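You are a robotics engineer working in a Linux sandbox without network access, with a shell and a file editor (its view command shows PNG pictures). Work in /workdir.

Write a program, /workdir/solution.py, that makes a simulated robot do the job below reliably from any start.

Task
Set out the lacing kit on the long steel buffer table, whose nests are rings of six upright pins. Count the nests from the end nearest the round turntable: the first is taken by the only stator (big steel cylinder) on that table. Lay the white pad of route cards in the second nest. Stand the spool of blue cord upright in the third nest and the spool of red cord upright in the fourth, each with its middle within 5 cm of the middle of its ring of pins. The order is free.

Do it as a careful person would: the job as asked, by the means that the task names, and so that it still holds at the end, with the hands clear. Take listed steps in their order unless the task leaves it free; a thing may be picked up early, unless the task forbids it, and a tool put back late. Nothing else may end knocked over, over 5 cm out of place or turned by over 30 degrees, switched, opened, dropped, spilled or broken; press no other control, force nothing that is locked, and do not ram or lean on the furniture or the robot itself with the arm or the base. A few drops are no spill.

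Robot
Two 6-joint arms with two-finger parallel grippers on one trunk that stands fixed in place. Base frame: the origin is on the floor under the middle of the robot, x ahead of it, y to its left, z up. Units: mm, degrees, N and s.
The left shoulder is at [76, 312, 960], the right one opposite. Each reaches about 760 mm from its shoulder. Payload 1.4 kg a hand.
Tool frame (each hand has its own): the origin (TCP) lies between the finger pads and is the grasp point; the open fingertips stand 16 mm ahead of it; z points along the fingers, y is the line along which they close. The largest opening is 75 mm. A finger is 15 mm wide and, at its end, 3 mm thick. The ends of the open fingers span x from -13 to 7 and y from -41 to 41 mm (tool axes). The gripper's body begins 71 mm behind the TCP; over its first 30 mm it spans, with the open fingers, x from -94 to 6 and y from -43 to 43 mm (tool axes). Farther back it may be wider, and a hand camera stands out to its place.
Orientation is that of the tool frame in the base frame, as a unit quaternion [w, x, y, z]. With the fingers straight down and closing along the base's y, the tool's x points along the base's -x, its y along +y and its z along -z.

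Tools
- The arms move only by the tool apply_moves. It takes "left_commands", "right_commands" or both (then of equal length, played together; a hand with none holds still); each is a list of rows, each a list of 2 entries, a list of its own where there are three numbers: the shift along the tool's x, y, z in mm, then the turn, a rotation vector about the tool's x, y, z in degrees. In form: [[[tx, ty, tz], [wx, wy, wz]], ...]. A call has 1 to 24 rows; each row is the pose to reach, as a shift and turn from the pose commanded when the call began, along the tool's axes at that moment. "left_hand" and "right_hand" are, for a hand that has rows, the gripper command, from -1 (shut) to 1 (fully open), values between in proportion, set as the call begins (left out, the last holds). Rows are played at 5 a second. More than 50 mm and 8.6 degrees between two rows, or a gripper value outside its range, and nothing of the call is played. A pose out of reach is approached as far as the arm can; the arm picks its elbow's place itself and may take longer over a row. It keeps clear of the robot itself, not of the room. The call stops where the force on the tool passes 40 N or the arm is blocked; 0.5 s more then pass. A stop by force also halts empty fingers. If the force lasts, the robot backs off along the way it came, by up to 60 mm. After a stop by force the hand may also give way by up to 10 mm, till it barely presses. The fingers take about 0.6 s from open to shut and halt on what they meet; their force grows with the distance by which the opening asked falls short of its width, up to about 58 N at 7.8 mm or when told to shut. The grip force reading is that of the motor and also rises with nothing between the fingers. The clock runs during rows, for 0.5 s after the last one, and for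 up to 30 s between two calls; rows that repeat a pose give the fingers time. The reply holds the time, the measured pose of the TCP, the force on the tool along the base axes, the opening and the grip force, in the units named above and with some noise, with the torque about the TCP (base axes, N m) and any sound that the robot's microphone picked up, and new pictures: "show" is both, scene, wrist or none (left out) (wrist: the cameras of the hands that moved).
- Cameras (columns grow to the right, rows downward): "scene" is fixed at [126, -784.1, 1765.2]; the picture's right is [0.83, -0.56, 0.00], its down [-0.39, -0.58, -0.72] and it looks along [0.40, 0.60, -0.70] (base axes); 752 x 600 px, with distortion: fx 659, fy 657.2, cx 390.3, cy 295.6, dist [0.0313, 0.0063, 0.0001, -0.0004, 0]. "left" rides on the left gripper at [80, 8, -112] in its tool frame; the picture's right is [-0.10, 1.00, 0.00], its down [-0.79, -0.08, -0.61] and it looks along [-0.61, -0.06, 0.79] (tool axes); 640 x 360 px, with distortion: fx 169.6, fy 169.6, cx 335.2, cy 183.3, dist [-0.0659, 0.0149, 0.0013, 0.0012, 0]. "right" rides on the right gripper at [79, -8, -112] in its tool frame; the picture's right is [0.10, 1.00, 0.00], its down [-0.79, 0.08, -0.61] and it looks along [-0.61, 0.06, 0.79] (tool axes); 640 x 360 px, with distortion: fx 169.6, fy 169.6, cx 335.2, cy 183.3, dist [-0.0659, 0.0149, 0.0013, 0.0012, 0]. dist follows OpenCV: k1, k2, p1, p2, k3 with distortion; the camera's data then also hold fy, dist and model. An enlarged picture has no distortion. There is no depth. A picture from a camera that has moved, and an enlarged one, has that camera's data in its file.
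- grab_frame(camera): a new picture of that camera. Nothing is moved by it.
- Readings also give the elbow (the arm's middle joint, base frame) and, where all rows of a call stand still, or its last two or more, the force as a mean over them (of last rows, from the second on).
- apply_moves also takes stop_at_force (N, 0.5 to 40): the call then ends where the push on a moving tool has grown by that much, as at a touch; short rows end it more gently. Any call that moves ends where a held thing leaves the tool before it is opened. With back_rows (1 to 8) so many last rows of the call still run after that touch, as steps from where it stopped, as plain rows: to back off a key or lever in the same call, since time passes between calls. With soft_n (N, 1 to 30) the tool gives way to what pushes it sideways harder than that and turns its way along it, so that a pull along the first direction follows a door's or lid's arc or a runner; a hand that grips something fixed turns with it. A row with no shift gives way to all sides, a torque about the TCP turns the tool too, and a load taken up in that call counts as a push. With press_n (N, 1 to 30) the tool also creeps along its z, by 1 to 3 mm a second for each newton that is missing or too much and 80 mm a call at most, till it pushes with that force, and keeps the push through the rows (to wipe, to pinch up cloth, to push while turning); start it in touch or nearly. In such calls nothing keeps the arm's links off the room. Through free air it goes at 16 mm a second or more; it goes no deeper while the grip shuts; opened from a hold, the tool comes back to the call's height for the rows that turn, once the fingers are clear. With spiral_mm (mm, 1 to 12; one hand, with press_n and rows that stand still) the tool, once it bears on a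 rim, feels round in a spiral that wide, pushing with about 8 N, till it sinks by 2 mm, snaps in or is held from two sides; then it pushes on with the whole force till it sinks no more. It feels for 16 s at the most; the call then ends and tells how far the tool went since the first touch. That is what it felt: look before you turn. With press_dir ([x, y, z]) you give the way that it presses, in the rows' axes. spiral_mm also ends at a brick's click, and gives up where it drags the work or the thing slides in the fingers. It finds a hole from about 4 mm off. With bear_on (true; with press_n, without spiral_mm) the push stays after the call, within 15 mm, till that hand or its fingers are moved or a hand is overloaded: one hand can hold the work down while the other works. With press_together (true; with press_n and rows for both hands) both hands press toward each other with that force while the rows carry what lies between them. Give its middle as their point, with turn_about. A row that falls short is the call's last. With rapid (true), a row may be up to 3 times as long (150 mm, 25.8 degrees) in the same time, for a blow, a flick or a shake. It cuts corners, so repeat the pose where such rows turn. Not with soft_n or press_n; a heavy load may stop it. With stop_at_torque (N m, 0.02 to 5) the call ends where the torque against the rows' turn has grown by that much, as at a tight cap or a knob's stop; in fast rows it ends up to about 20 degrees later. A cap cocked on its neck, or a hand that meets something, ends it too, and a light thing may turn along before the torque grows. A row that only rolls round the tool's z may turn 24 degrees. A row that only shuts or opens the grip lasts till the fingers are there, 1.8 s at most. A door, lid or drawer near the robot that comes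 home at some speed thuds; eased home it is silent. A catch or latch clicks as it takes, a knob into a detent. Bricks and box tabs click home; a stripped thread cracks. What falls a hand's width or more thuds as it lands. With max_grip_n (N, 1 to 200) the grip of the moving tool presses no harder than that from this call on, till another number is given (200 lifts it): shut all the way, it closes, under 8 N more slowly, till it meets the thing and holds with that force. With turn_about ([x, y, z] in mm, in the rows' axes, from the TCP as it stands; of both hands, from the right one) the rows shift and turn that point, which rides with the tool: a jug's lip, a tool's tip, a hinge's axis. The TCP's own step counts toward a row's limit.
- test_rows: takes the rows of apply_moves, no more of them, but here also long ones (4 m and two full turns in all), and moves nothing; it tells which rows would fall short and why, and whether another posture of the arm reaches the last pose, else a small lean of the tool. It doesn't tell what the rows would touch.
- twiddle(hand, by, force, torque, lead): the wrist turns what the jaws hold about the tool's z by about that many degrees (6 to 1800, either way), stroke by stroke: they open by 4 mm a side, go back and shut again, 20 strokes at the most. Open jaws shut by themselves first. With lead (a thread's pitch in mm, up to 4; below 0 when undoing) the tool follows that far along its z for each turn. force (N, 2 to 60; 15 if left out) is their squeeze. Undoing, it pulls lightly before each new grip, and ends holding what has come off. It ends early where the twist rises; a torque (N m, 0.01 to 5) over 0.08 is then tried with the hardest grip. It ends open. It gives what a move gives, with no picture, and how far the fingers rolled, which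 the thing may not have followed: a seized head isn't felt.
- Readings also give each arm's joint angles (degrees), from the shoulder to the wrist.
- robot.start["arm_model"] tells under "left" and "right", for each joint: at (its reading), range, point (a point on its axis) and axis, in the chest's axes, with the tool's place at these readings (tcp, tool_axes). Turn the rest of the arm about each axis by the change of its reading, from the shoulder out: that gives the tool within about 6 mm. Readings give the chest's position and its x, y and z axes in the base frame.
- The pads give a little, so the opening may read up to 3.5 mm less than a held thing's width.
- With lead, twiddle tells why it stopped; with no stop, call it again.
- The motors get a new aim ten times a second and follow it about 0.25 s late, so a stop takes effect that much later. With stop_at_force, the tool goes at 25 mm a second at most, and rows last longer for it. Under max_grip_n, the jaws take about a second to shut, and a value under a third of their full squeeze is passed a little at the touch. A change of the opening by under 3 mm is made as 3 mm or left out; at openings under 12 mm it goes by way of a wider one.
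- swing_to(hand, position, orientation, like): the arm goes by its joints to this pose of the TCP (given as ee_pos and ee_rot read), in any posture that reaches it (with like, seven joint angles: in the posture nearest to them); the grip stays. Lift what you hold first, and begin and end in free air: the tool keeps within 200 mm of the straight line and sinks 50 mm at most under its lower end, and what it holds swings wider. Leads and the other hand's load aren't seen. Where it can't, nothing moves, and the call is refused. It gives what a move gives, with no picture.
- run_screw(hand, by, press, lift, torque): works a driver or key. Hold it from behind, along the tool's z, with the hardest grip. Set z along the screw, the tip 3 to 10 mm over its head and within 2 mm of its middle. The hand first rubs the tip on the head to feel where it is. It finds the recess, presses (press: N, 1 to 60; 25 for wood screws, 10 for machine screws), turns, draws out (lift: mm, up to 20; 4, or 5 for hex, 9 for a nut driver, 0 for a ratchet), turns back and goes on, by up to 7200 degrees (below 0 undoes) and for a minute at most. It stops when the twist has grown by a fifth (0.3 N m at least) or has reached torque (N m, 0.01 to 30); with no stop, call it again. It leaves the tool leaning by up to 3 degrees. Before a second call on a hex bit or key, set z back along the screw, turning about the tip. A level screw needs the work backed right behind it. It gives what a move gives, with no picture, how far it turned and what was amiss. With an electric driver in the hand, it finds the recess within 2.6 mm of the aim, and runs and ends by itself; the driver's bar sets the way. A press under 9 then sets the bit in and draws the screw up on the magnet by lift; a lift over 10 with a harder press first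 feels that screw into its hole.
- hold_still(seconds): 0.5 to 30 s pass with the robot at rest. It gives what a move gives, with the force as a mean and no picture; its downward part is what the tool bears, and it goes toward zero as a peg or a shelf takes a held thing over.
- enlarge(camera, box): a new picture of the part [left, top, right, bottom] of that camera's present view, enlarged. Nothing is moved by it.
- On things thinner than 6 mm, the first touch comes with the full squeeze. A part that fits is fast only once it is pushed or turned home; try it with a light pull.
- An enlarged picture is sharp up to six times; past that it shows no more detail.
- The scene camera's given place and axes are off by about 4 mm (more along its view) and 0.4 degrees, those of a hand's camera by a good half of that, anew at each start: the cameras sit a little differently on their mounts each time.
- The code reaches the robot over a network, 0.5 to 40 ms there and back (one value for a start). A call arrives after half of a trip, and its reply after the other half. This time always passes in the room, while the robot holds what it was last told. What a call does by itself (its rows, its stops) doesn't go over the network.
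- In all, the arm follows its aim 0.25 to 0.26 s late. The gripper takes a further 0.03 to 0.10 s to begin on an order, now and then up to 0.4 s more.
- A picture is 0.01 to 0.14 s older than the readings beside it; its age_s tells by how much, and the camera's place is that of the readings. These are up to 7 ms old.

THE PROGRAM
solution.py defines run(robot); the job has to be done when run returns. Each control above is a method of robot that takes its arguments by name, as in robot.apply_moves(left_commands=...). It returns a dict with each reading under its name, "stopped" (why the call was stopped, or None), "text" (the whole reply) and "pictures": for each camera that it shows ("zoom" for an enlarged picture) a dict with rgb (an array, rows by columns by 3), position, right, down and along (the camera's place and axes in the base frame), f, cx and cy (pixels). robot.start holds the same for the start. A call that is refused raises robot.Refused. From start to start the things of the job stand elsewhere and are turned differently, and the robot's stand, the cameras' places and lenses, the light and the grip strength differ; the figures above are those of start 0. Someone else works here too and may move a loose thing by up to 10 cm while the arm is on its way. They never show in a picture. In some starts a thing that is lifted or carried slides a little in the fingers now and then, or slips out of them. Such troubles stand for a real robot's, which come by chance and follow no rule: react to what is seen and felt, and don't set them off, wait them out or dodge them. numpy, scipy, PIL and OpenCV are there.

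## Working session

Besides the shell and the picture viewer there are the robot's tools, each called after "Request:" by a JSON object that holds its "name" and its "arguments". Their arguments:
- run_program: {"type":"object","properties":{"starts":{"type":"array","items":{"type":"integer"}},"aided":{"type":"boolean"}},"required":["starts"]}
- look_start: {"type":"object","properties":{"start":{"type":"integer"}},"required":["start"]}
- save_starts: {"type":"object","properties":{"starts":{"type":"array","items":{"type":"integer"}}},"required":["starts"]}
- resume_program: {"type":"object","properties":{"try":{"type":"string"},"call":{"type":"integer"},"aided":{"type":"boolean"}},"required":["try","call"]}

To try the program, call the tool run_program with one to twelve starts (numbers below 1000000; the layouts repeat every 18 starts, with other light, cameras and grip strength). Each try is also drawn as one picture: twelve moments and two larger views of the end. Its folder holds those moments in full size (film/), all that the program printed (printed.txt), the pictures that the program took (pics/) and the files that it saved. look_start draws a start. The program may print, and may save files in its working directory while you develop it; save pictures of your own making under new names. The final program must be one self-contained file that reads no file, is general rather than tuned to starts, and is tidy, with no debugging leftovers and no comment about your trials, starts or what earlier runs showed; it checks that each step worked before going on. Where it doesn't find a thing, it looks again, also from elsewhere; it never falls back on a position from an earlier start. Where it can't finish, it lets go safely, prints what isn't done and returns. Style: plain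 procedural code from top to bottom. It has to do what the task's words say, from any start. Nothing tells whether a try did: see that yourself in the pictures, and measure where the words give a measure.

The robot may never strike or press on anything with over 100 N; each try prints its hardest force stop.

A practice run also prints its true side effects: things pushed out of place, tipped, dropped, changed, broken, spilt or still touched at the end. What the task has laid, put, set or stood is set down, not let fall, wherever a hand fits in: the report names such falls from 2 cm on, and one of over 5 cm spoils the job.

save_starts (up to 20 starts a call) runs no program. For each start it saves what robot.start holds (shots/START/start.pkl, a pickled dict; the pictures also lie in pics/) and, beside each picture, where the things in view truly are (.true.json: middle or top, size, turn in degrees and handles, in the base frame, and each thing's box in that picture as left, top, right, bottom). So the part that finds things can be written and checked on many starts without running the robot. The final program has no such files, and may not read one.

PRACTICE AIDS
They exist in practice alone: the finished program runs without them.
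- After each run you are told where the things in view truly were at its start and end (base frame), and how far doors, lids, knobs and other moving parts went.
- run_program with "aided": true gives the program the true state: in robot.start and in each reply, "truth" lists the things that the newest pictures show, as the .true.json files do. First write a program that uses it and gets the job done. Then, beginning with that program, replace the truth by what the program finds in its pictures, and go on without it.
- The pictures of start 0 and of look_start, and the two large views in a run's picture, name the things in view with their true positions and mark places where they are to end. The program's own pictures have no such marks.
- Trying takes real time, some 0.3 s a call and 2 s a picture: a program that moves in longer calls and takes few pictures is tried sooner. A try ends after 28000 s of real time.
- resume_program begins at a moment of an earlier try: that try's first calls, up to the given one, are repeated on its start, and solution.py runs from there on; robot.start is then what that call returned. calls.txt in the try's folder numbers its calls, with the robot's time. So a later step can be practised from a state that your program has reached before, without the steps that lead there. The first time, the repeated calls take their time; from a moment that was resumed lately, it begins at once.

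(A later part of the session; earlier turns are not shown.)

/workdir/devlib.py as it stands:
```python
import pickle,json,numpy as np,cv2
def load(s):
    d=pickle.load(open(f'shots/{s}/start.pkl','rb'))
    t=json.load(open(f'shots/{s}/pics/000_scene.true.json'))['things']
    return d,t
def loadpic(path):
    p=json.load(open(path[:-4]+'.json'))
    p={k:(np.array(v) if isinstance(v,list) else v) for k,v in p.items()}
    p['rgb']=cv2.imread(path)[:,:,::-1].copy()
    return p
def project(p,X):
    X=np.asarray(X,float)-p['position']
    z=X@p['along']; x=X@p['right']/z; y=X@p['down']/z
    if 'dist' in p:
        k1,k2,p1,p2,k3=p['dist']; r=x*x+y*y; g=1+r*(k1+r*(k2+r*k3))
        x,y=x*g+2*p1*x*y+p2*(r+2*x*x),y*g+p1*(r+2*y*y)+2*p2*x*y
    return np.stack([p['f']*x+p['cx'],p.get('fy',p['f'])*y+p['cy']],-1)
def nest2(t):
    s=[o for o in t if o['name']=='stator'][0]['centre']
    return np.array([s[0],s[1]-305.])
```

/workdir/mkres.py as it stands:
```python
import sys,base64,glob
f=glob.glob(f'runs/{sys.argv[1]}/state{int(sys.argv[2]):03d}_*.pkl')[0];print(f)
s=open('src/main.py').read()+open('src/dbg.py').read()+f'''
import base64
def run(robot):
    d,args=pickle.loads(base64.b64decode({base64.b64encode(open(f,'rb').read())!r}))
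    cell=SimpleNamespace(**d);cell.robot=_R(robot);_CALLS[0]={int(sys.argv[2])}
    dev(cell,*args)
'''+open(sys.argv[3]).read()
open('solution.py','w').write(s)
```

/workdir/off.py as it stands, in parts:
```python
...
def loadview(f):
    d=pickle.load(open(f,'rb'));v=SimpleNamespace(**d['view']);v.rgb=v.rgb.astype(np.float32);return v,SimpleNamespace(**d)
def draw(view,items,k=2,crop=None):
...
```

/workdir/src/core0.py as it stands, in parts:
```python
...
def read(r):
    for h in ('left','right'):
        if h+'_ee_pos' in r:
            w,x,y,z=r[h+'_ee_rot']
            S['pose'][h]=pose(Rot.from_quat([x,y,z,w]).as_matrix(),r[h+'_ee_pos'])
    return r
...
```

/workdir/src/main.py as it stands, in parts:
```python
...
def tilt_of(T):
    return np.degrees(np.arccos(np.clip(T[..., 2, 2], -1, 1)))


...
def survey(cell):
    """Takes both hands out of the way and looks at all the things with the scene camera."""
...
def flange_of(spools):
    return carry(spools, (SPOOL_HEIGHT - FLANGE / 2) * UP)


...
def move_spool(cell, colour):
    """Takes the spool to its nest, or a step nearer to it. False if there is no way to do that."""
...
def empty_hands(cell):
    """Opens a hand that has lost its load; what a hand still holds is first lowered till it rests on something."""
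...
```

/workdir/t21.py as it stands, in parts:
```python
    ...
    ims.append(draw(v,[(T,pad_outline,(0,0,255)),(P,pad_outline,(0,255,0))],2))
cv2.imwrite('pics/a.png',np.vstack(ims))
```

Request:
{"name": "run_program", "arguments": {"starts": [1,3,5,9,10,15]}}

```text
start 1: the program ran to its end; ended at 307 s after 156 calls; force stops 0; side effects: spool tipped; picture: runs/028_start1/film.png
truly, at the start (base frame, mm): lacing cord spool middle [510.0, -248.0, 1039.0], turned -72.0 degrees; buffer table fourth nest top [532.0, -500.0, 1000.0], turned 90.0 degrees; lacing cord spool middle [604.0, 123.0, 1039.0], turned -48.0 degrees; buffer table third nest top [532.0, -195.0, 1000.0], turned 90.0 degrees; pad of route cards middle [530.0, 350.0, 1210.0], turned 90.0 degrees; buffer table second nest top [532.0, 110.0, 1000.0], turned 90.0 degrees; stator middle [532.0, 415.0, 1152.0], turned 78.0 degrees
truly, at the end (base frame, mm): lacing cord spool middle [532.0, -498.0, 1039.0], turned -106.0 degrees; buffer table fourth nest top [532.0, -500.0, 1000.0], turned 90.0 degrees; lacing cord spool middle [535.0, -190.0, 1039.0], turned 105.0 degrees; buffer table third nest top [532.0, -195.0, 1000.0], turned 90.0 degrees; pad of route cards middle [526.0, 118.0, 1005.0], turned 31.0 degrees; buffer table second nest top [532.0, 110.0, 1000.0], turned 90.0 degrees; stator middle [532.0, 415.0, 1152.0], turned 78.0 degrees
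The right hand takes the red spool from [ 513. -253.] to [ 530. -506.]
The red spool has slipped out of the right hand
The right hand takes the red spool from [ 548. -204.] to [ 530. -506.]
The left hand takes the blue spool from [608. 116.] to [513.  67.]
The blue spool isn't where it was
The left hand takes the blue spool from [555. 151.] to [493.  88.]
The blue spool has slipped out of the left hand
The left hand takes the blue spool from [418. 164.] to [493.  88.]
The left arm stopped: stopped in row 4 (left hand): the held thing left the tool; the commanded pose is now the measured one
The blue spool has slipped out of the left hand
The right hand takes the blue spool from [503.  92.] to [ 532. -201.]
The right camera can't make out the table
The pad is nowhere to be seen
The left hand takes the pad from [ 542.  345. 1210.]
The red spool is in nest 4
The blue spool is in nest 3
The pad is in nest 2

start 3: the program ran to its end; ended at 94 s after 49 calls; force stops 0; side effects: spool tipped; spool on the floor; spool was dropped, not set down; picture: runs/028_start3/film.png
truly, at the start (base frame, mm): lacing cord spool middle [544.0, -220.0, 1039.0], turned 93.0 degrees; buffer table fourth nest top [532.0, -500.0, 1000.0], turned 90.0 degrees; lacing cord spool middle [562.0, 81.0, 1039.0], turned 5.0 degrees; buffer table third nest top [532.0, -195.0, 1000.0], turned 90.0 degrees; pad of route cards middle [530.0, 350.0, 1210.0], turned 90.0 degrees; buffer table second nest top [532.0, 110.0, 1000.0], turned 90.0 degrees; stator middle [532.0, 415.0, 1152.0], turned 78.0 degrees
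truly, at the end (base frame, mm): buffer table fourth nest top [532.0, -500.0, 1000.0], turned 90.0 degrees; lacing cord spool middle [562.0, 81.0, 1039.0], turned 5.0 degrees; buffer table third nest top [532.0, -195.0, 1000.0], turned 90.0 degrees; pad of route cards middle [530.0, 350.0, 1210.0], turned 90.0 degrees; buffer table second nest top [532.0, 110.0, 1000.0], turned 90.0 degrees; stator middle [532.0, 415.0, 1152.0], turned 78.0 degrees; lacing cord spool middle [532.0, -759.0, 1039.0], turned 90.0 degrees
The right hand takes the red spool from [ 544. -208.] to [ 530. -489.]
The red spool has slipped out of the right hand
The red spool is nowhere to be seen
The red spool is nowhere to be seen
There is no way to move the blue spool
There is no way to move the blue spool
There is no way to move the blue spool
The pad's nest isn't free
The pad's nest isn't free
The pad's nest isn't free
Not done: the red spool isn't in nest 4
Not done: the blue spool isn't in nest 3
Not done: the pad isn't in nest 2

start 5: the program ran to its end; ended at 302 s after 171 calls; force stops 0; side effects: spool tipped; picture: runs/028_start5/film.png
truly, at the start (base frame, mm): lacing cord spool middle [482.0, -224.0, 1039.0], turned -110.0 degrees; buffer table fourth nest top [532.0, -500.0, 1000.0], turned 90.0 degrees; lacing cord spool middle [480.0, 93.0, 1039.0], turned -116.0 degrees; buffer table third nest top [532.0, -195.0, 1000.0], turned 90.0 degrees; pad of route cards middle [530.0, 350.0, 1210.0], turned 90.0 degrees; buffer table second nest top [532.0, 110.0, 1000.0], turned 90.0 degrees; stator middle [532.0, 415.0, 1152.0], turned 78.0 degrees; lacing cord spool middle [532.0, -714.0, 1039.0], turned 90.0 degrees
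truly, at the end (base frame, mm): lacing cord spool middle [535.0, -528.0, 1039.0], turned -152.0 degrees; buffer table fourth nest top [532.0, -500.0, 1000.0], turned 90.0 degrees; lacing cord spool middle [532.0, -194.0, 1039.0], turned -137.0 degrees; buffer table third nest top [532.0, -195.0, 1000.0], turned 90.0 degrees; pad of route cards middle [524.0, 110.0, 1005.0], turned 30.0 degrees; buffer table second nest top [532.0, 110.0, 1000.0], turned 90.0 degrees; stator middle [532.0, 415.0, 1152.0], turned 78.0 degrees; lacing cord spool middle [532.0, -714.0, 1039.0], turned 90.0 degrees
The right hand takes the red spool from [ 490. -225.] to [ 536. -502.]
The red spool has slipped out of the right hand
The right hand takes the red spool from [ 602. -317.] to [ 536. -502.]
The red spool isn't where it was
The right hand takes the red spool from [ 602. -315.] to [ 536. -502.]
The red spool isn't where it was
The right hand takes the red spool from [ 602. -316.] to [ 536. -502.]
The red spool isn't where it was
The right hand takes the red spool from [ 602. -316.] to [ 536. -502.]
The red spool isn't where it was
The right hand takes the red spool from [ 602. -316.] to [ 536. -502.]
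The red spool isn't where it was
The right hand takes the red spool from [ 603. -317.] to [ 536. -502.]
The right hand takes the blue spool from [489.  91.] to [ 538. -197.]
The right arm stopped: stopped in row 9 (right hand): the held thing left the tool; the commanded pose is now the measured one
The blue spool has slipped out of the right hand
The right hand takes the blue spool from [519. 138.] to [ 538. -197.]
The left hand takes the pad from [ 541.  352. 1209.]
The red spool is in nest 4
The blue spool is in nest 3
The pad is in nest 2

start 9: the program ran to its end; ended at 334 s after 148 calls; force stops 0; side effects: spool tipped; spool was dropped, not set down; lacing cord spool was let fall 8 cm into its place; picture: runs/028_start9/film.png
truly, at the start (base frame, mm): lacing cord spool middle [520.0, -224.0, 1039.0], turned -77.0 degrees; buffer table fourth nest top [482.0, -500.0, 1000.0], turned 90.0 degrees; lacing cord spool middle [447.0, 135.0, 1039.0], turned -30.0 degrees; buffer table third nest top [482.0, -195.0, 1000.0], turned 90.0 degrees; pad of route cards middle [480.0, 350.0, 1210.0], turned 90.0 degrees; buffer table second nest top [482.0, 110.0, 1000.0], turned 90.0 degrees; stator middle [482.0, 415.0, 1152.0], turned 78.0 degrees
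truly, at the end (base frame, mm): lacing cord spool middle [482.0, -500.0, 1039.0], turned -154.0 degrees; buffer table fourth nest top [482.0, -500.0, 1000.0], turned 90.0 degrees; lacing cord spool middle [423.0, 122.0, 1035.0], turned 63.0 degrees; buffer table third nest top [482.0, -195.0, 1000.0], turned 90.0 degrees; pad of route cards middle [480.0, 350.0, 1210.0], turned 90.0 degrees; buffer table second nest top [482.0, 110.0, 1000.0], turned 90.0 degrees; stator middle [482.0, 415.0, 1152.0], turned 78.0 degrees; lacing cord spool middle [540.0, -805.0, 1039.0], turned 90.0 degrees
The right hand takes the red spool from [ 517. -217.] to [ 478. -494.]
The red spool has slipped out of the right hand
The right hand takes the red spool from [ 580. -222.] to [ 478. -494.]
The right hand takes the blue spool from [439. 140.] to [ 477. -189.]
The right arm stopped: stopped in row 8 (right hand): the held thing left the tool; the commanded pose is now the measured one
The blue spool has slipped out of the right hand
The left hand takes the blue spool from [453. 167.] to [436. 111.]
The blue spool has slipped out of the left hand
The left hand takes the blue spool from [384. 147.] to [ 471. -178.]
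The blue spool isn't where it was
The left hand takes the blue spool from [384. 147.] to [ 471. -178.]
The blue spool isn't where it was
The left hand takes the blue spool from [384. 147.] to [436. 111.]
The blue spool isn't where it was
The left hand takes the blue spool from [383. 147.] to [ 460. -172.]
The blue spool isn't where it was
The left hand takes the blue spool from [383. 147.] to [ 460. -172.]
The blue spool isn't where it was
The left hand takes the blue spool from [383. 146.] to [ 471. -178.]
The blue spool isn't where it was
The left hand takes the blue spool from [383. 147.] to [ 471. -178.]
The blue spool isn't where it was
The pad's nest isn't free
The pad's nest isn't free
The pad's nest isn't free
The red spool is in nest 4
Not done: the blue spool isn't in nest 3
Not done: the pad isn't in nest 2

start 10: the program ran to its end; ended at 420 s after 207 calls; force stops 0; side effects: spool tipped; spool was dropped, not set down; lacing cord spool was let fall 11 cm into its place; picture: runs/028_start10/film.png
truly, at the start (base frame, mm): lacing cord spool middle [529.0, -210.0, 1039.0], turned 149.0 degrees; buffer table fourth nest top [532.0, -500.0, 1000.0], turned 90.0 degrees; lacing cord spool middle [472.0, 158.0, 1039.0], turned -57.0 degrees; buffer table third nest top [532.0, -195.0, 1000.0], turned 90.0 degrees; pad of route cards middle [530.0, 350.0, 1210.0], turned 90.0 degrees; buffer table second nest top [532.0, 110.0, 1000.0], turned 90.0 degrees; stator middle [532.0, 415.0, 1152.0], turned 78.0 degrees
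truly, at the end (base frame, mm): lacing cord spool middle [515.0, -371.0, 1035.0], turned 35.0 degrees; buffer table fourth nest top [532.0, -500.0, 1000.0], turned 90.0 degrees; lacing cord spool middle [502.0, -183.0, 1039.0], turned -123.0 degrees; buffer table third nest top [532.0, -195.0, 1000.0], turned 90.0 degrees; pad of route cards middle [523.0, 125.0, 1005.0], turned 18.0 degrees; buffer table second nest top [532.0, 110.0, 1000.0], turned 90.0 degrees; stator middle [532.0, 415.0, 1152.0], turned 78.0 degrees; lacing cord spool middle [532.0, -724.0, 1039.0], turned 90.0 degrees
The right hand takes the red spool from [ 533. -220.] to [ 534. -511.]
The red spool isn't where it was
The right hand takes the red spool from [ 568. -286.] to [ 534. -511.]
The red spool has slipped out of the right hand
The right hand takes the red spool from [ 538. -410.] to [ 534. -511.]
The red spool isn't where it was
The right hand takes the red spool from [ 538. -411.] to [ 534. -511.]
The red spool isn't where it was
The right hand takes the red spool from [ 538. -410.] to [ 534. -511.]
The red spool isn't where it was
The right hand takes the red spool from [ 538. -410.] to [ 534. -511.]
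The red spool isn't where it was
The right hand takes the red spool from [ 538. -410.] to [ 534. -511.]
The red spool isn't where it was
The right hand takes the red spool from [ 538. -411.] to [ 534. -511.]
The red spool isn't where it was
The right hand takes the red spool from [ 538. -410.] to [ 534. -511.]
The red spool isn't where it was
The right hand takes the red spool from [ 538. -411.] to [ 534. -511.]
The red spool isn't where it was
The right hand takes the blue spool from [472. 150.] to [ 533. -206.]
The blue spool has slipped out of the right hand
The left hand takes the blue spool from [593.  49.] to [ 516. -189.]
The right hand takes the blue spool from [ 466. -150.] to [ 533. -206.]
The right arm stopped: stopped in row 16 (right hand): the held thing left the tool; the commanded pose is now the measured one
The blue spool has slipped out of the right hand
The left hand takes the pad from [ 529.  340. 1209.]
Not done: the red spool isn't in nest 4
The blue spool is in nest 3
The pad is in nest 2

start 15: the program ran to its end; ended at 330 s after 131 calls; force stops 0; side effects: spool tipped; spool tipped; spool was dropped, not set down; spool was dropped, not set down; lacing cord spool was let fall 9 cm into its place; picture: runs/028_start15/film.png
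truly, at the start (base frame, mm): lacing cord spool middle [499.0, -251.0, 1039.0], turned -169.0 degrees; buffer table fourth nest top [482.0, -550.0, 1000.0], turned 90.0 degrees; lacing cord spool middle [443.0, 75.0, 1039.0], turned -44.0 degrees; buffer table third nest top [482.0, -245.0, 1000.0], turned 90.0 degrees; pad of route cards middle [480.0, 300.0, 1210.0], turned 90.0 degrees; buffer table second nest top [482.0, 60.0, 1000.0], turned 90.0 degrees; stator middle [482.0, 365.0, 1152.0], turned 78.0 degrees; lacing cord spool middle [482.0, -815.0, 1039.0], turned 90.0 degrees; short-lead varnished stator middle [8.0, 817.0, 948.0], turned -84.0 degrees
truly, at the end (base frame, mm): lacing cord spool middle [658.0, -333.0, 935.0], turned 157.0 degrees; buffer table fourth nest top [482.0, -550.0, 1000.0], turned 90.0 degrees; lacing cord spool middle [514.0, 95.0, 1035.0], turned -31.0 degrees; buffer table third nest top [482.0, -245.0, 1000.0], turned 90.0 degrees; pad of route cards middle [480.0, 300.0, 1210.0], turned 90.0 degrees; buffer table second nest top [482.0, 60.0, 1000.0], turned 90.0 degrees; stator middle [482.0, 365.0, 1152.0], turned 78.0 degrees; lacing cord spool middle [482.0, -815.0, 1039.0], turned 90.0 degrees; short-lead varnished stator middle [8.0, 817.0, 948.0], turned -84.0 degrees
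The right hand takes the red spool from [ 492. -245.] to [ 472. -544.]
The red spool has slipped out of the right hand
There is no way to move the red spool
There is no way to move the red spool
The right hand takes the blue spool from [432.  82.] to [ 471. -239.]
The blue spool has slipped out of the right hand
The right hand takes the blue spool from [522. 135.] to [ 471. -239.]
The blue spool isn't where it was
The right hand takes the blue spool from [523. 134.] to [ 471. -239.]
The blue spool isn't where it was
The right hand takes the blue spool from [522. 135.] to [ 471. -239.]
The blue spool isn't where it was
The right hand takes the blue spool from [523. 135.] to [ 471. -239.]
The blue spool isn't where it was
The right hand takes the blue spool from [523. 135.] to [ 471. -239.]
The blue spool isn't where it was
The right hand takes the blue spool from [523. 134.] to [ 471. -239.]
The blue spool isn't where it was
The right hand takes the blue spool from [523. 135.] to [ 471. -239.]
The blue spool isn't where it was
The right hand takes the blue spool from [523. 136.] to [ 471. -239.]
The blue spool isn't where it was
The pad's nest isn't free
The pad's nest isn't free
The pad's nest isn't free
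Not done: the red spool isn't in nest 4
Not done: the blue spool isn't in nest 3
Not done: the pad isn't in nest 2
```

```bash
cd /workdir; for s in 1 5; do echo "== $s"; grep -v "follow\|plan_route\|find pad" runs/028_start$s/log.txt | sed 's/ *\. hand_view.*w / w /' | cut -c1-170; done | head -190
```

```text
== 1
   . find red [ 508.1 -252.7  999.4] tilt 0 yaw -0 rel [-23.2 -52.   -0.6]
   . find blue [605.4 117.8 998.8] tilt 0 yaw -0 rel [72.2 14.  -1.2]
   . move_spool at call 1
   . plan_spool right merit 20.8 take p 32 seat [-10. -12.] toolpitch 32 az 54 -> [ 530.1 -505.9] p 32 seat [-10. -12.] toolpitch 32 az -30
   . view001 w 75.0
   . find red [ 512.8 -253.1  996.9] tilt 0 yaw 0 rel [-18.6 -52.3  -3.1]
   . plan_spool right merit 19.9 take p 40 seat [-7. -4.] toolpitch 40 az 48 -> [ 530.1 -505.9] p 40 seat [-10. -12.] toolpitch 40 az -30
The right hand takes the red spool from [ 513. -253.] to [ 530. -506.]
   . view002 w 75.0
   . find red [ 511.3 -251.5  997.1] tilt 0 yaw 0 rel [-20.1 -50.8  -2.9]
   . view003 w 75.0
   . find red [ 512.3 -249.8 1001.1] tilt 0 yaw -0 rel [-19.1 -49.1   1.1]
   . view004 w 75.0
   . find red [ 510.2 -253.1 1001.4] tilt 0 yaw 0 rel [-21.1 -52.3   1.4]
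   . take_hold True w 68.3 f 16.5 at [ 510.  -254.2 1068. ] inhand [52.   0.7 45.9]
   . stand_spool at call 19
   . DROPPED red at [ 512.5 -253.5 1151.6] w 62.2
The red spool has slipped out of the right hand
   . find red [ 548.3 -203.9  999.4] tilt 0 yaw 0 rel [16.7 -2.9 -0.6]
   . find blue [604.5 118.5 999.1] tilt 0 yaw -0 rel [71.3 14.7 -0.9]
   . move_spool at call 25
   . plan_spool right merit 22.6 take p 48 seat [-10. -12.] toolpitch 48 az 11 -> [ 530.1 -505.9] p 44 seat [-10. -12.] toolpitch 44 az -24
The right hand takes the red spool from [ 548. -204.] to [ 530. -506.]
   . view005 w 75.0
   . find red [ 551.1 -204.5  997.4] tilt 0 yaw -0 rel [19.5 -3.5 -2.6]
   . view006 w 75.0
   . find red [ 551.2 -204.6  997.9] tilt 0 yaw -0 rel [19.6 -3.7 -2.1]
   . view007 w 75.0
   . find red [ 551.2 -204.6  998. ] tilt 0 yaw -0 rel [19.7 -3.7 -2. ]
   . take_hold True w 67.3 f 15.7 at [ 553.3 -203.8 1061.9] inhand [40.9  0.1 46.2]
   . stand_spool at call 38
   . view008 w 66.6
   . check_spool True flange [  0.3   1.  -15.2] [ 532.5 -505.3 1082. ] tilt 12 yaw -37
   . view009 w 66.6
   . check_spool True flange [  0.4   1.2 -14.8] [ 532.4 -508.  1015.6] tilt 2 yaw -39
   . lower_onto_table True [ 1.9 -1.4 -1. ]
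   . view010 w 75.0
   . find red [ 531.9 -503.6  997.4] tilt 0 yaw -0 rel [ 1.8  2.3 -2.6]
   . find red [ 530.4 -503.1  999. ] tilt 0 yaw 0 rel [ 0.2  2.8 -1. ]
   . find blue [605.1 118.  998.6] tilt 0 yaw -0 rel [72.  14.2 -1.4]
   . move_spool at call 48
   . plan_spool left merit 15.1 take p 36 seat [-10. -12.] toolpitch 36 az -12 -> [512.9  67.5] p 36 seat [-10. -12.] toolpitch 36 az -39
   . view011 w 75.0
   . find blue [607.6 116.3 997.6] tilt 0 yaw -0 rel [74.4 12.5 -2.4]
   . plan_spool left merit 14.3 take p 32 seat [-10. -12.] toolpitch 32 az -13 -> [512.9  67.5] p 32 seat [-10. -12.] toolpitch 32 az -39
The left hand takes the blue spool from [608. 116.] to [513.  67.]
   . view012 w 75.0
   . find blue [554.7 151.1 998. ] tilt 0 yaw 0 rel [21.4 47.1 -2. ]
The blue spool isn't where it was
   . plan_spool left merit 12.2 take p 44 seat [-10. -12.] toolpitch 44 az 1 -> [493.   87.6] p 44 seat [-10. -12.] toolpitch 44 az -26
The left hand takes the blue spool from [555. 151.] to [493.  88.]
   . view013 w 75.0
   . find blue [556.1 150.5 997.4] tilt 0 yaw -0 rel [22.8 46.4 -2.6]
   . view014 w 75.0
   . find blue [555.4 149.9 998.6] tilt 0 yaw 0 rel [22.1 45.9 -1.4]
   . view015 w 75.0
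   . find blue [555.6 150.1 998.1] tilt 0 yaw -0 rel [22.3 46.1 -1.9]
   . take_hold True w 67.9 f 16.2 at [ 557.4  149.8 1062.5] inhand [44.9  0.1 43.6]
   . stand_spool at call 67
   . DROPPED blue at [ 502.9   95.9 1173.3] w 62.0
The blue spool has slipped out of the left hand
   . find red [ 530.4 -503.3  998.7] tilt 0 yaw 0 rel [ 0.2  2.6 -1.3]
   . find blue [ 484.4  123.2 1033.5] tilt 90 yaw 148 rel [-48.8  18.8  33.5]
   . move_spool at call 74
   . plan_spool left merit 5.6 take p -38 seat [-2. -4.] toolpitch 52 az -35 -> [493.   87.6] p 40 seat [-10. -12.] toolpitch 40 az -50
The left hand takes the blue spool from [418. 164.] to [493.  88.]
   . view016 w 75.0
   . find blue [ 486.4  123.3 1034.7] tilt 90 yaw 150 rel [-46.8  19.   34.7]
   . view017 w 75.0
   . find blue [ 487.   120.9 1031.5] tilt 90 yaw 148 rel [-46.1  16.6  31.5]
   . view018 w 75.0
   . find blue [ 486.5  121.2 1033.6] tilt 90 yaw 148 rel [-46.7  16.8  33.6]
   . take_hold True w 68.5 f 6.5 at [ 485.9  121.6 1029.6] inhand [ 58.8  -0.3 -49.7]
   . stand_spool at call 92
   . view019 w 66.8
   . check_spool True flange [ 8.2  0.3 -6.6] [ 492.8   84.7 1066.8] tilt 8 yaw -45
The left arm stopped: stopped in row 4 (left hand): the held thing left the tool; the commanded pose is now the measured one
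   . text time_s: 179.7 | left_ee_pos: [506.4, 85.0, 1110.1] | left_ee_rot: [0.401, 0.356, 0.817, -0.212] | left_contact_force: [0.9, 0.7, -0.2] | left_wrist_torque: [0.0
The blue spool has slipped out of the left hand
   . find red [ 529.7 -501.9  999.6] tilt 0 yaw -0 rel [-0.4  3.9 -0.4]
   . find blue [502.6  92.2 998.7] tilt 0 yaw -0 rel [-30.4 -12.1  -1.3]
   . move_spool at call 98
   . plan_spool right merit 19.9 take p 28 seat [-10. -12.] toolpitch 28 az 24 -> [ 531.6 -200.9] p 28 seat [-10. -12.] toolpitch 28 az -30
The right hand takes the blue spool from [503.  92.] to [ 532. -201.]
   . view020 w 75.0
   . find blue [505.5  92.3 997.5] tilt 0 yaw 0 rel [-27.5 -12.   -2.5]
   . view021 w 75.0
   . find blue [508.8  93.7 998.4] tilt 0 yaw 0 rel [-24.2 -10.6  -1.6]
   . view022 w 75.0
   . find blue [505.8  92.2 998. ] tilt 0 yaw 0 rel [-27.3 -12.1  -2. ]
   . take_hold True w 67.1 f 16.1 at [ 512.    96.7 1060.4] inhand [56.9 -1.1 24.1]
   . stand_spool at call 112
The right camera can't make out the table
   . view023 w 67.1
   . check_spool True flange [-10.   -0.5 -11.9] [ 540.8 -206.2 1093. ] tilt 10 yaw -53
   . view024 w 67.1
   . check_spool True flange [ -8.4   0.5 -14.5] [ 531.  -192.2 1023.2] tilt 1 yaw -50
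   . lower_onto_table True [ 4.6  4.5 -0.5]
   . view025 w 75.0
   . find blue [ 537.3 -195.6  997.2] tilt 0 yaw 0 rel [ 5.7  5.3 -2.8]
   . find red [ 530.2 -503.   998.9] tilt 0 yaw 0 rel [ 0.1  2.9 -1.1]
   . find blue [ 533.1 -193.2  999.8] tilt 0 yaw -0 rel [ 1.5  7.6 -0.2]
   . view026 w 75.0
   . view027 w 75.0
   . view028 w 75.0
The pad is nowhere to be seen
   . find red [ 529.9 -502.3  999.6] tilt 0 yaw 0 rel [-0.2  3.5 -0.4]
   . find blue [ 534.2 -194.   999.1] tilt 0 yaw 0 rel [ 2.6  6.9 -0.9]
   . view029 w 75.0
   . move_pad at call 134
The left hand takes the pad from [ 542.  345. 1210.]
   . view030 w 44.0
   . view031 w 44.0
   . take_hold True w 8.7 f 53.8 at [ 502.5  280.5 1208.3] inhand [-37.4  -1.2  65.6]
   . lay_pad at call 143
   . view032 w 8.7
   . view033 w 8.7
   . lower_onto_table True [ 0.1 -0.9 -5.5]
   . view034 w 31.6
   . find red [ 529.9 -502.3  999.3] tilt 0 yaw -0 rel [-0.2  3.5 -0.7]
   . find blue [ 534.  -194.2  999.1] tilt 0 yaw -0 rel [ 2.4  6.7 -0.9]
The red spool is in nest 4
The blue spool is in nest 3
The pad is in nest 2
== 5
   . find red [ 488.2 -225.8  998.6] tilt 0 yaw -0 rel [-49.9 -29.   -1.4]
   . find blue [489.   92.7 998.5] tilt 0 yaw -0 rel [-51.3 -15.6  -1.5]
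   . move_spool at call 1
   . plan_spool right merit 21.7 take p 36 seat [-10. -12.] toolpitch 36 az 22 -> [ 536.2 -502.1] p 36 seat [-10. -12.] toolpitch 36 az -29
   . view001 w 75.1
   . find red [ 490.3 -225.2  997.7] tilt 0 yaw -0 rel [-47.8 -28.5  -2.3]
   . plan_spool right merit 22.0 take p 44 seat [-10. -12.] toolpitch 44 az 34 -> [ 536.2 -502.1] p 44 seat [-10. -12.] toolpitch 44 az -29
The right hand takes the red spool from [ 490. -225.] to [ 536. -502.]
   . view002 w 75.1
   . find red [ 489.7 -224.   997.3] tilt 0 yaw 0 rel [-48.4 -27.3  -2.7]
   . view003 w 75.1
   . find red [ 490.  -224.   997.5] tilt 0 yaw 0 rel [-48.2 -27.3  -2.5]
   . view004 w 75.1
   . find red [ 489.4 -224.6  998.3] tilt 0 yaw -0 rel [-48.8 -27.8  -1.7]
   . take_hold True w 67.3 f 18.4 at [ 491.2 -223.5 1059.2] inhand [45.2  0.2 40.7]
   . stand_spool at call 17
   . DROPPED red at [ 517.8 -360.7 1161.2] w 63.3
The red spool has slipped out of the right hand
   . find red [ 602.3 -316.5 1034.5] tilt 90 yaw 172 rel [  64.8 -119.    34.5]
   . find blue [489.2  91.2 999.3] tilt 0 yaw 0 rel [-51.1 -17.   -0.7]
   . move_spool at call 24
   . plan_spool right merit 16.1 take p 42 seat [-2. -4.] toolpitch 48 az -7 -> [ 536.2 -502.1] p 44 seat [-10. -12.] toolpitch 44 az -29
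The right hand takes the red spool from [ 602. -317.] to [ 536. -502.]
   . view005 w 75.1
   . find red [ 520.5 -304.3 1033.1] tilt 90 yaw -7 rel [ -17.1 -107.4   33.1]
   . view006 w 75.1
   . find red None rel None
The red spool isn't where it was
   . find red [ 602.3 -315.5 1033.5] tilt 90 yaw 172 rel [  64.8 -117.9   33.5]
   . find blue [489.2  91.2 999.3] tilt 0 yaw 0 rel [-51.1 -17.1  -0.7]
   . move_spool at call 32
   . plan_spool right merit 15.3 take p 42 seat [-2. -4.] toolpitch 48 az -7 -> [ 536.2 -502.1] p 44 seat [-10. -12.] toolpitch 44 az -29
The right hand takes the red spool from [ 602. -315.] to [ 536. -502.]
   . view007 w 75.1
   . find red [ 598.  -313.9 1033.3] tilt 90 yaw 173 rel [  60.5 -116.4   33.3]
   . view008 w 75.1
   . find red None rel None
The red spool isn't where it was
   . find red [ 602.3 -315.7 1033.7] tilt 90 yaw 172 rel [  64.8 -118.1   33.7]
   . find blue [489.2  91.5 999.2] tilt 0 yaw 0 rel [-51.1 -16.8  -0.8]
   . move_spool at call 40
   . plan_spool right merit 15.5 take p 42 seat [-2. -4.] toolpitch 48 az -7 -> [ 536.2 -502.1] p 44 seat [-10. -12.] toolpitch 44 az -29
The right hand takes the red spool from [ 602. -316.] to [ 536. -502.]
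   . view009 w 75.1
   . find red [ 598.5 -314.5 1032.7] tilt 90 yaw 173 rel [  61.  -117.    32.7]
   . view010 w 75.1
   . find red None rel None
The red spool isn't where it was
   . find red [ 602.2 -316.5 1034.5] tilt 90 yaw 172 rel [  64.7 -118.9   34.5]
   . find blue [489.1  91.8 999. ] tilt 0 yaw 0 rel [-51.2 -16.4  -1. ]
   . move_spool at call 48
   . plan_spool right merit 16.0 take p 42 seat [-2. -4.] toolpitch 48 az -7 -> [ 536.2 -502.1] p 44 seat [-10. -12.] toolpitch 44 az -29
The right hand takes the red spool from [ 602. -316.] to [ 536. -502.]
   . view011 w 75.1
   . find red [ 597.6 -314.1 1033.4] tilt 90 yaw 173 rel [  60.1 -116.6   33.4]
   . view012 w 75.1
   . find red None rel None
The red spool isn't where it was
   . find red [ 602.  -315.6 1033.5] tilt 90 yaw 172 rel [  64.5 -118.    33.5]
   . find blue [489.1  91.7 999. ] tilt 0 yaw 0 rel [-51.2 -16.5  -1. ]
   . move_spool at call 56
   . plan_spool right merit 15.2 take p 42 seat [-2. -4.] toolpitch 48 az -7 -> [ 536.2 -502.1] p 44 seat [-10. -12.] toolpitch 44 az -29
The right hand takes the red spool from [ 602. -316.] to [ 536. -502.]
   . view013 w 75.1
```

```bash
cd /workdir; export OMP_NUM_THREADS=1; cat > t24.py <<'E'
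exec(open('off.py').read())
ims=[]
for a in sys.argv[1:]:
    r,n=a.split(':');v,d=loadview(f'runs/{r}/view{int(n):03d}.pkl');im=draw(v,[],1);cv2.putText(im,a,(5,15),0,.5,(0,255,255),1);ims.append(im)
if len(ims)%2: ims.append(ims[0]*0)
cv2.imwrite('pics/a.png',np.vstack([np.hstack(ims[i:i+2]) for i in range(0,len(ims),2)]))
E
python t24.py 028_start1:12 028_start1:16 028_start1:17 028_start1:20 028_start1:25 028_start5:5 028_start5:6 028_start1:10
```

```text
(no output)
```

View /workdir/pics/a.png

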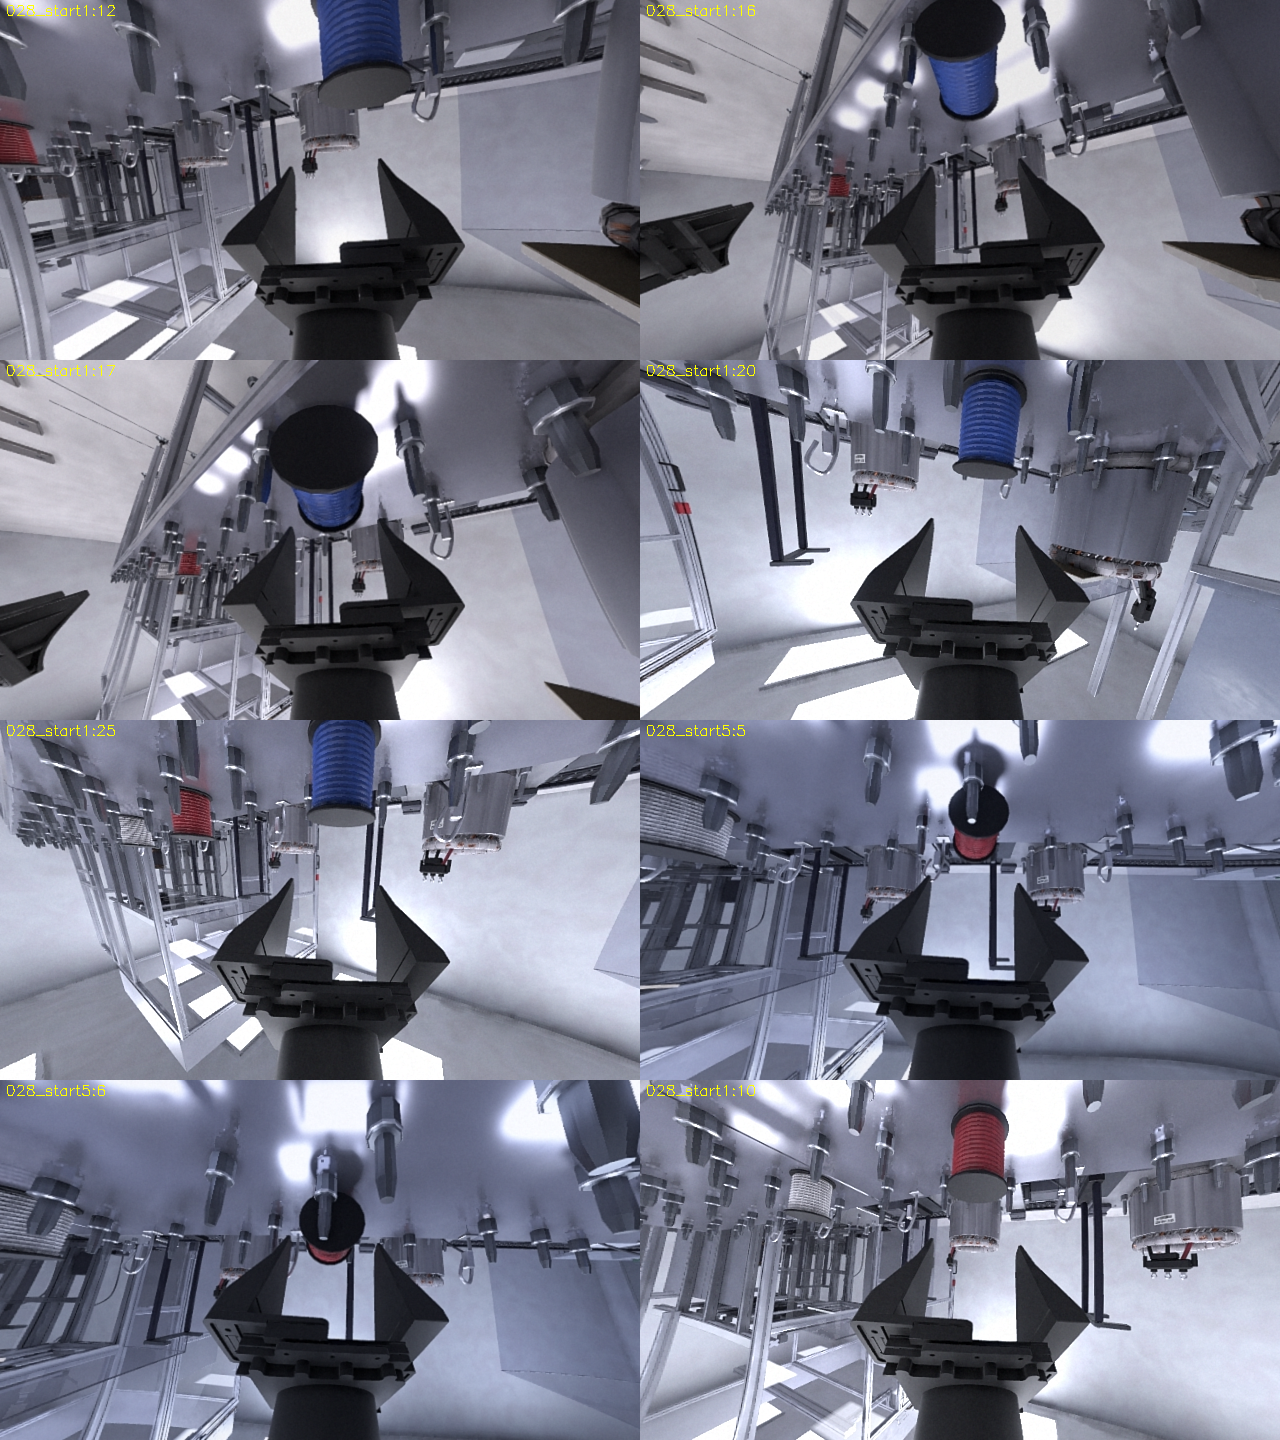

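```bash
cd /workdir; export OMP_NUM_THREADS=1; cat > d1.py <<'E'
_bg=best_grips
def best_grips(cell,hand,colour,spools,seats):
    m,g=_bg(cell,hand,colour,spools,seats)
    if len(spools)==2 and tilt_of(spools[0])>60: m[np.argmax(flange_of(spools)[:,0])]=-np.inf
    return m,g
def dev(cell,col):
    move_spool(cell,col);empty_hands(cell);survey(cell)
E
python mkres.py 028_start1 74 d1.py
```

```text
runs/028_start1/state074_move_spool.pkl
```

Request:
{"name": "resume_program", "arguments": {"try": "028_start1", "call": 74}}

```text
start 1: the program ran to its end; ended at 156 s after 9 calls; force stops 0; side effects: spool tipped; picture: runs/029_start1/film.png
truly, at the start (base frame, mm): lacing cord spool middle [510.0, -248.0, 1039.0], turned -72.0 degrees; buffer table fourth nest top [532.0, -500.0, 1000.0], turned 90.0 degrees; lacing cord spool middle [604.0, 123.0, 1039.0], turned -48.0 degrees; buffer table third nest top [532.0, -195.0, 1000.0], turned 90.0 degrees; pad of route cards middle [530.0, 350.0, 1210.0], turned 90.0 degrees; buffer table second nest top [532.0, 110.0, 1000.0], turned 90.0 degrees; stator middle [532.0, 415.0, 1152.0], turned 78.0 degrees
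truly, at the end (base frame, mm): lacing cord spool middle [532.0, -498.0, 1039.0], turned -106.0 degrees; buffer table fourth nest top [532.0, -500.0, 1000.0], turned 90.0 degrees; lacing cord spool middle [451.0, 149.0, 1035.0], turned -122.0 degrees; buffer table third nest top [532.0, -195.0, 1000.0], turned 90.0 degrees; pad of route cards middle [530.0, 350.0, 1210.0], turned 90.0 degrees; stator middle [532.0, 415.0, 1152.0], turned 78.0 degrees
The left hand takes the blue spool from [484. 123.] to [493.  88.]
The blue spool isn't where it was
```

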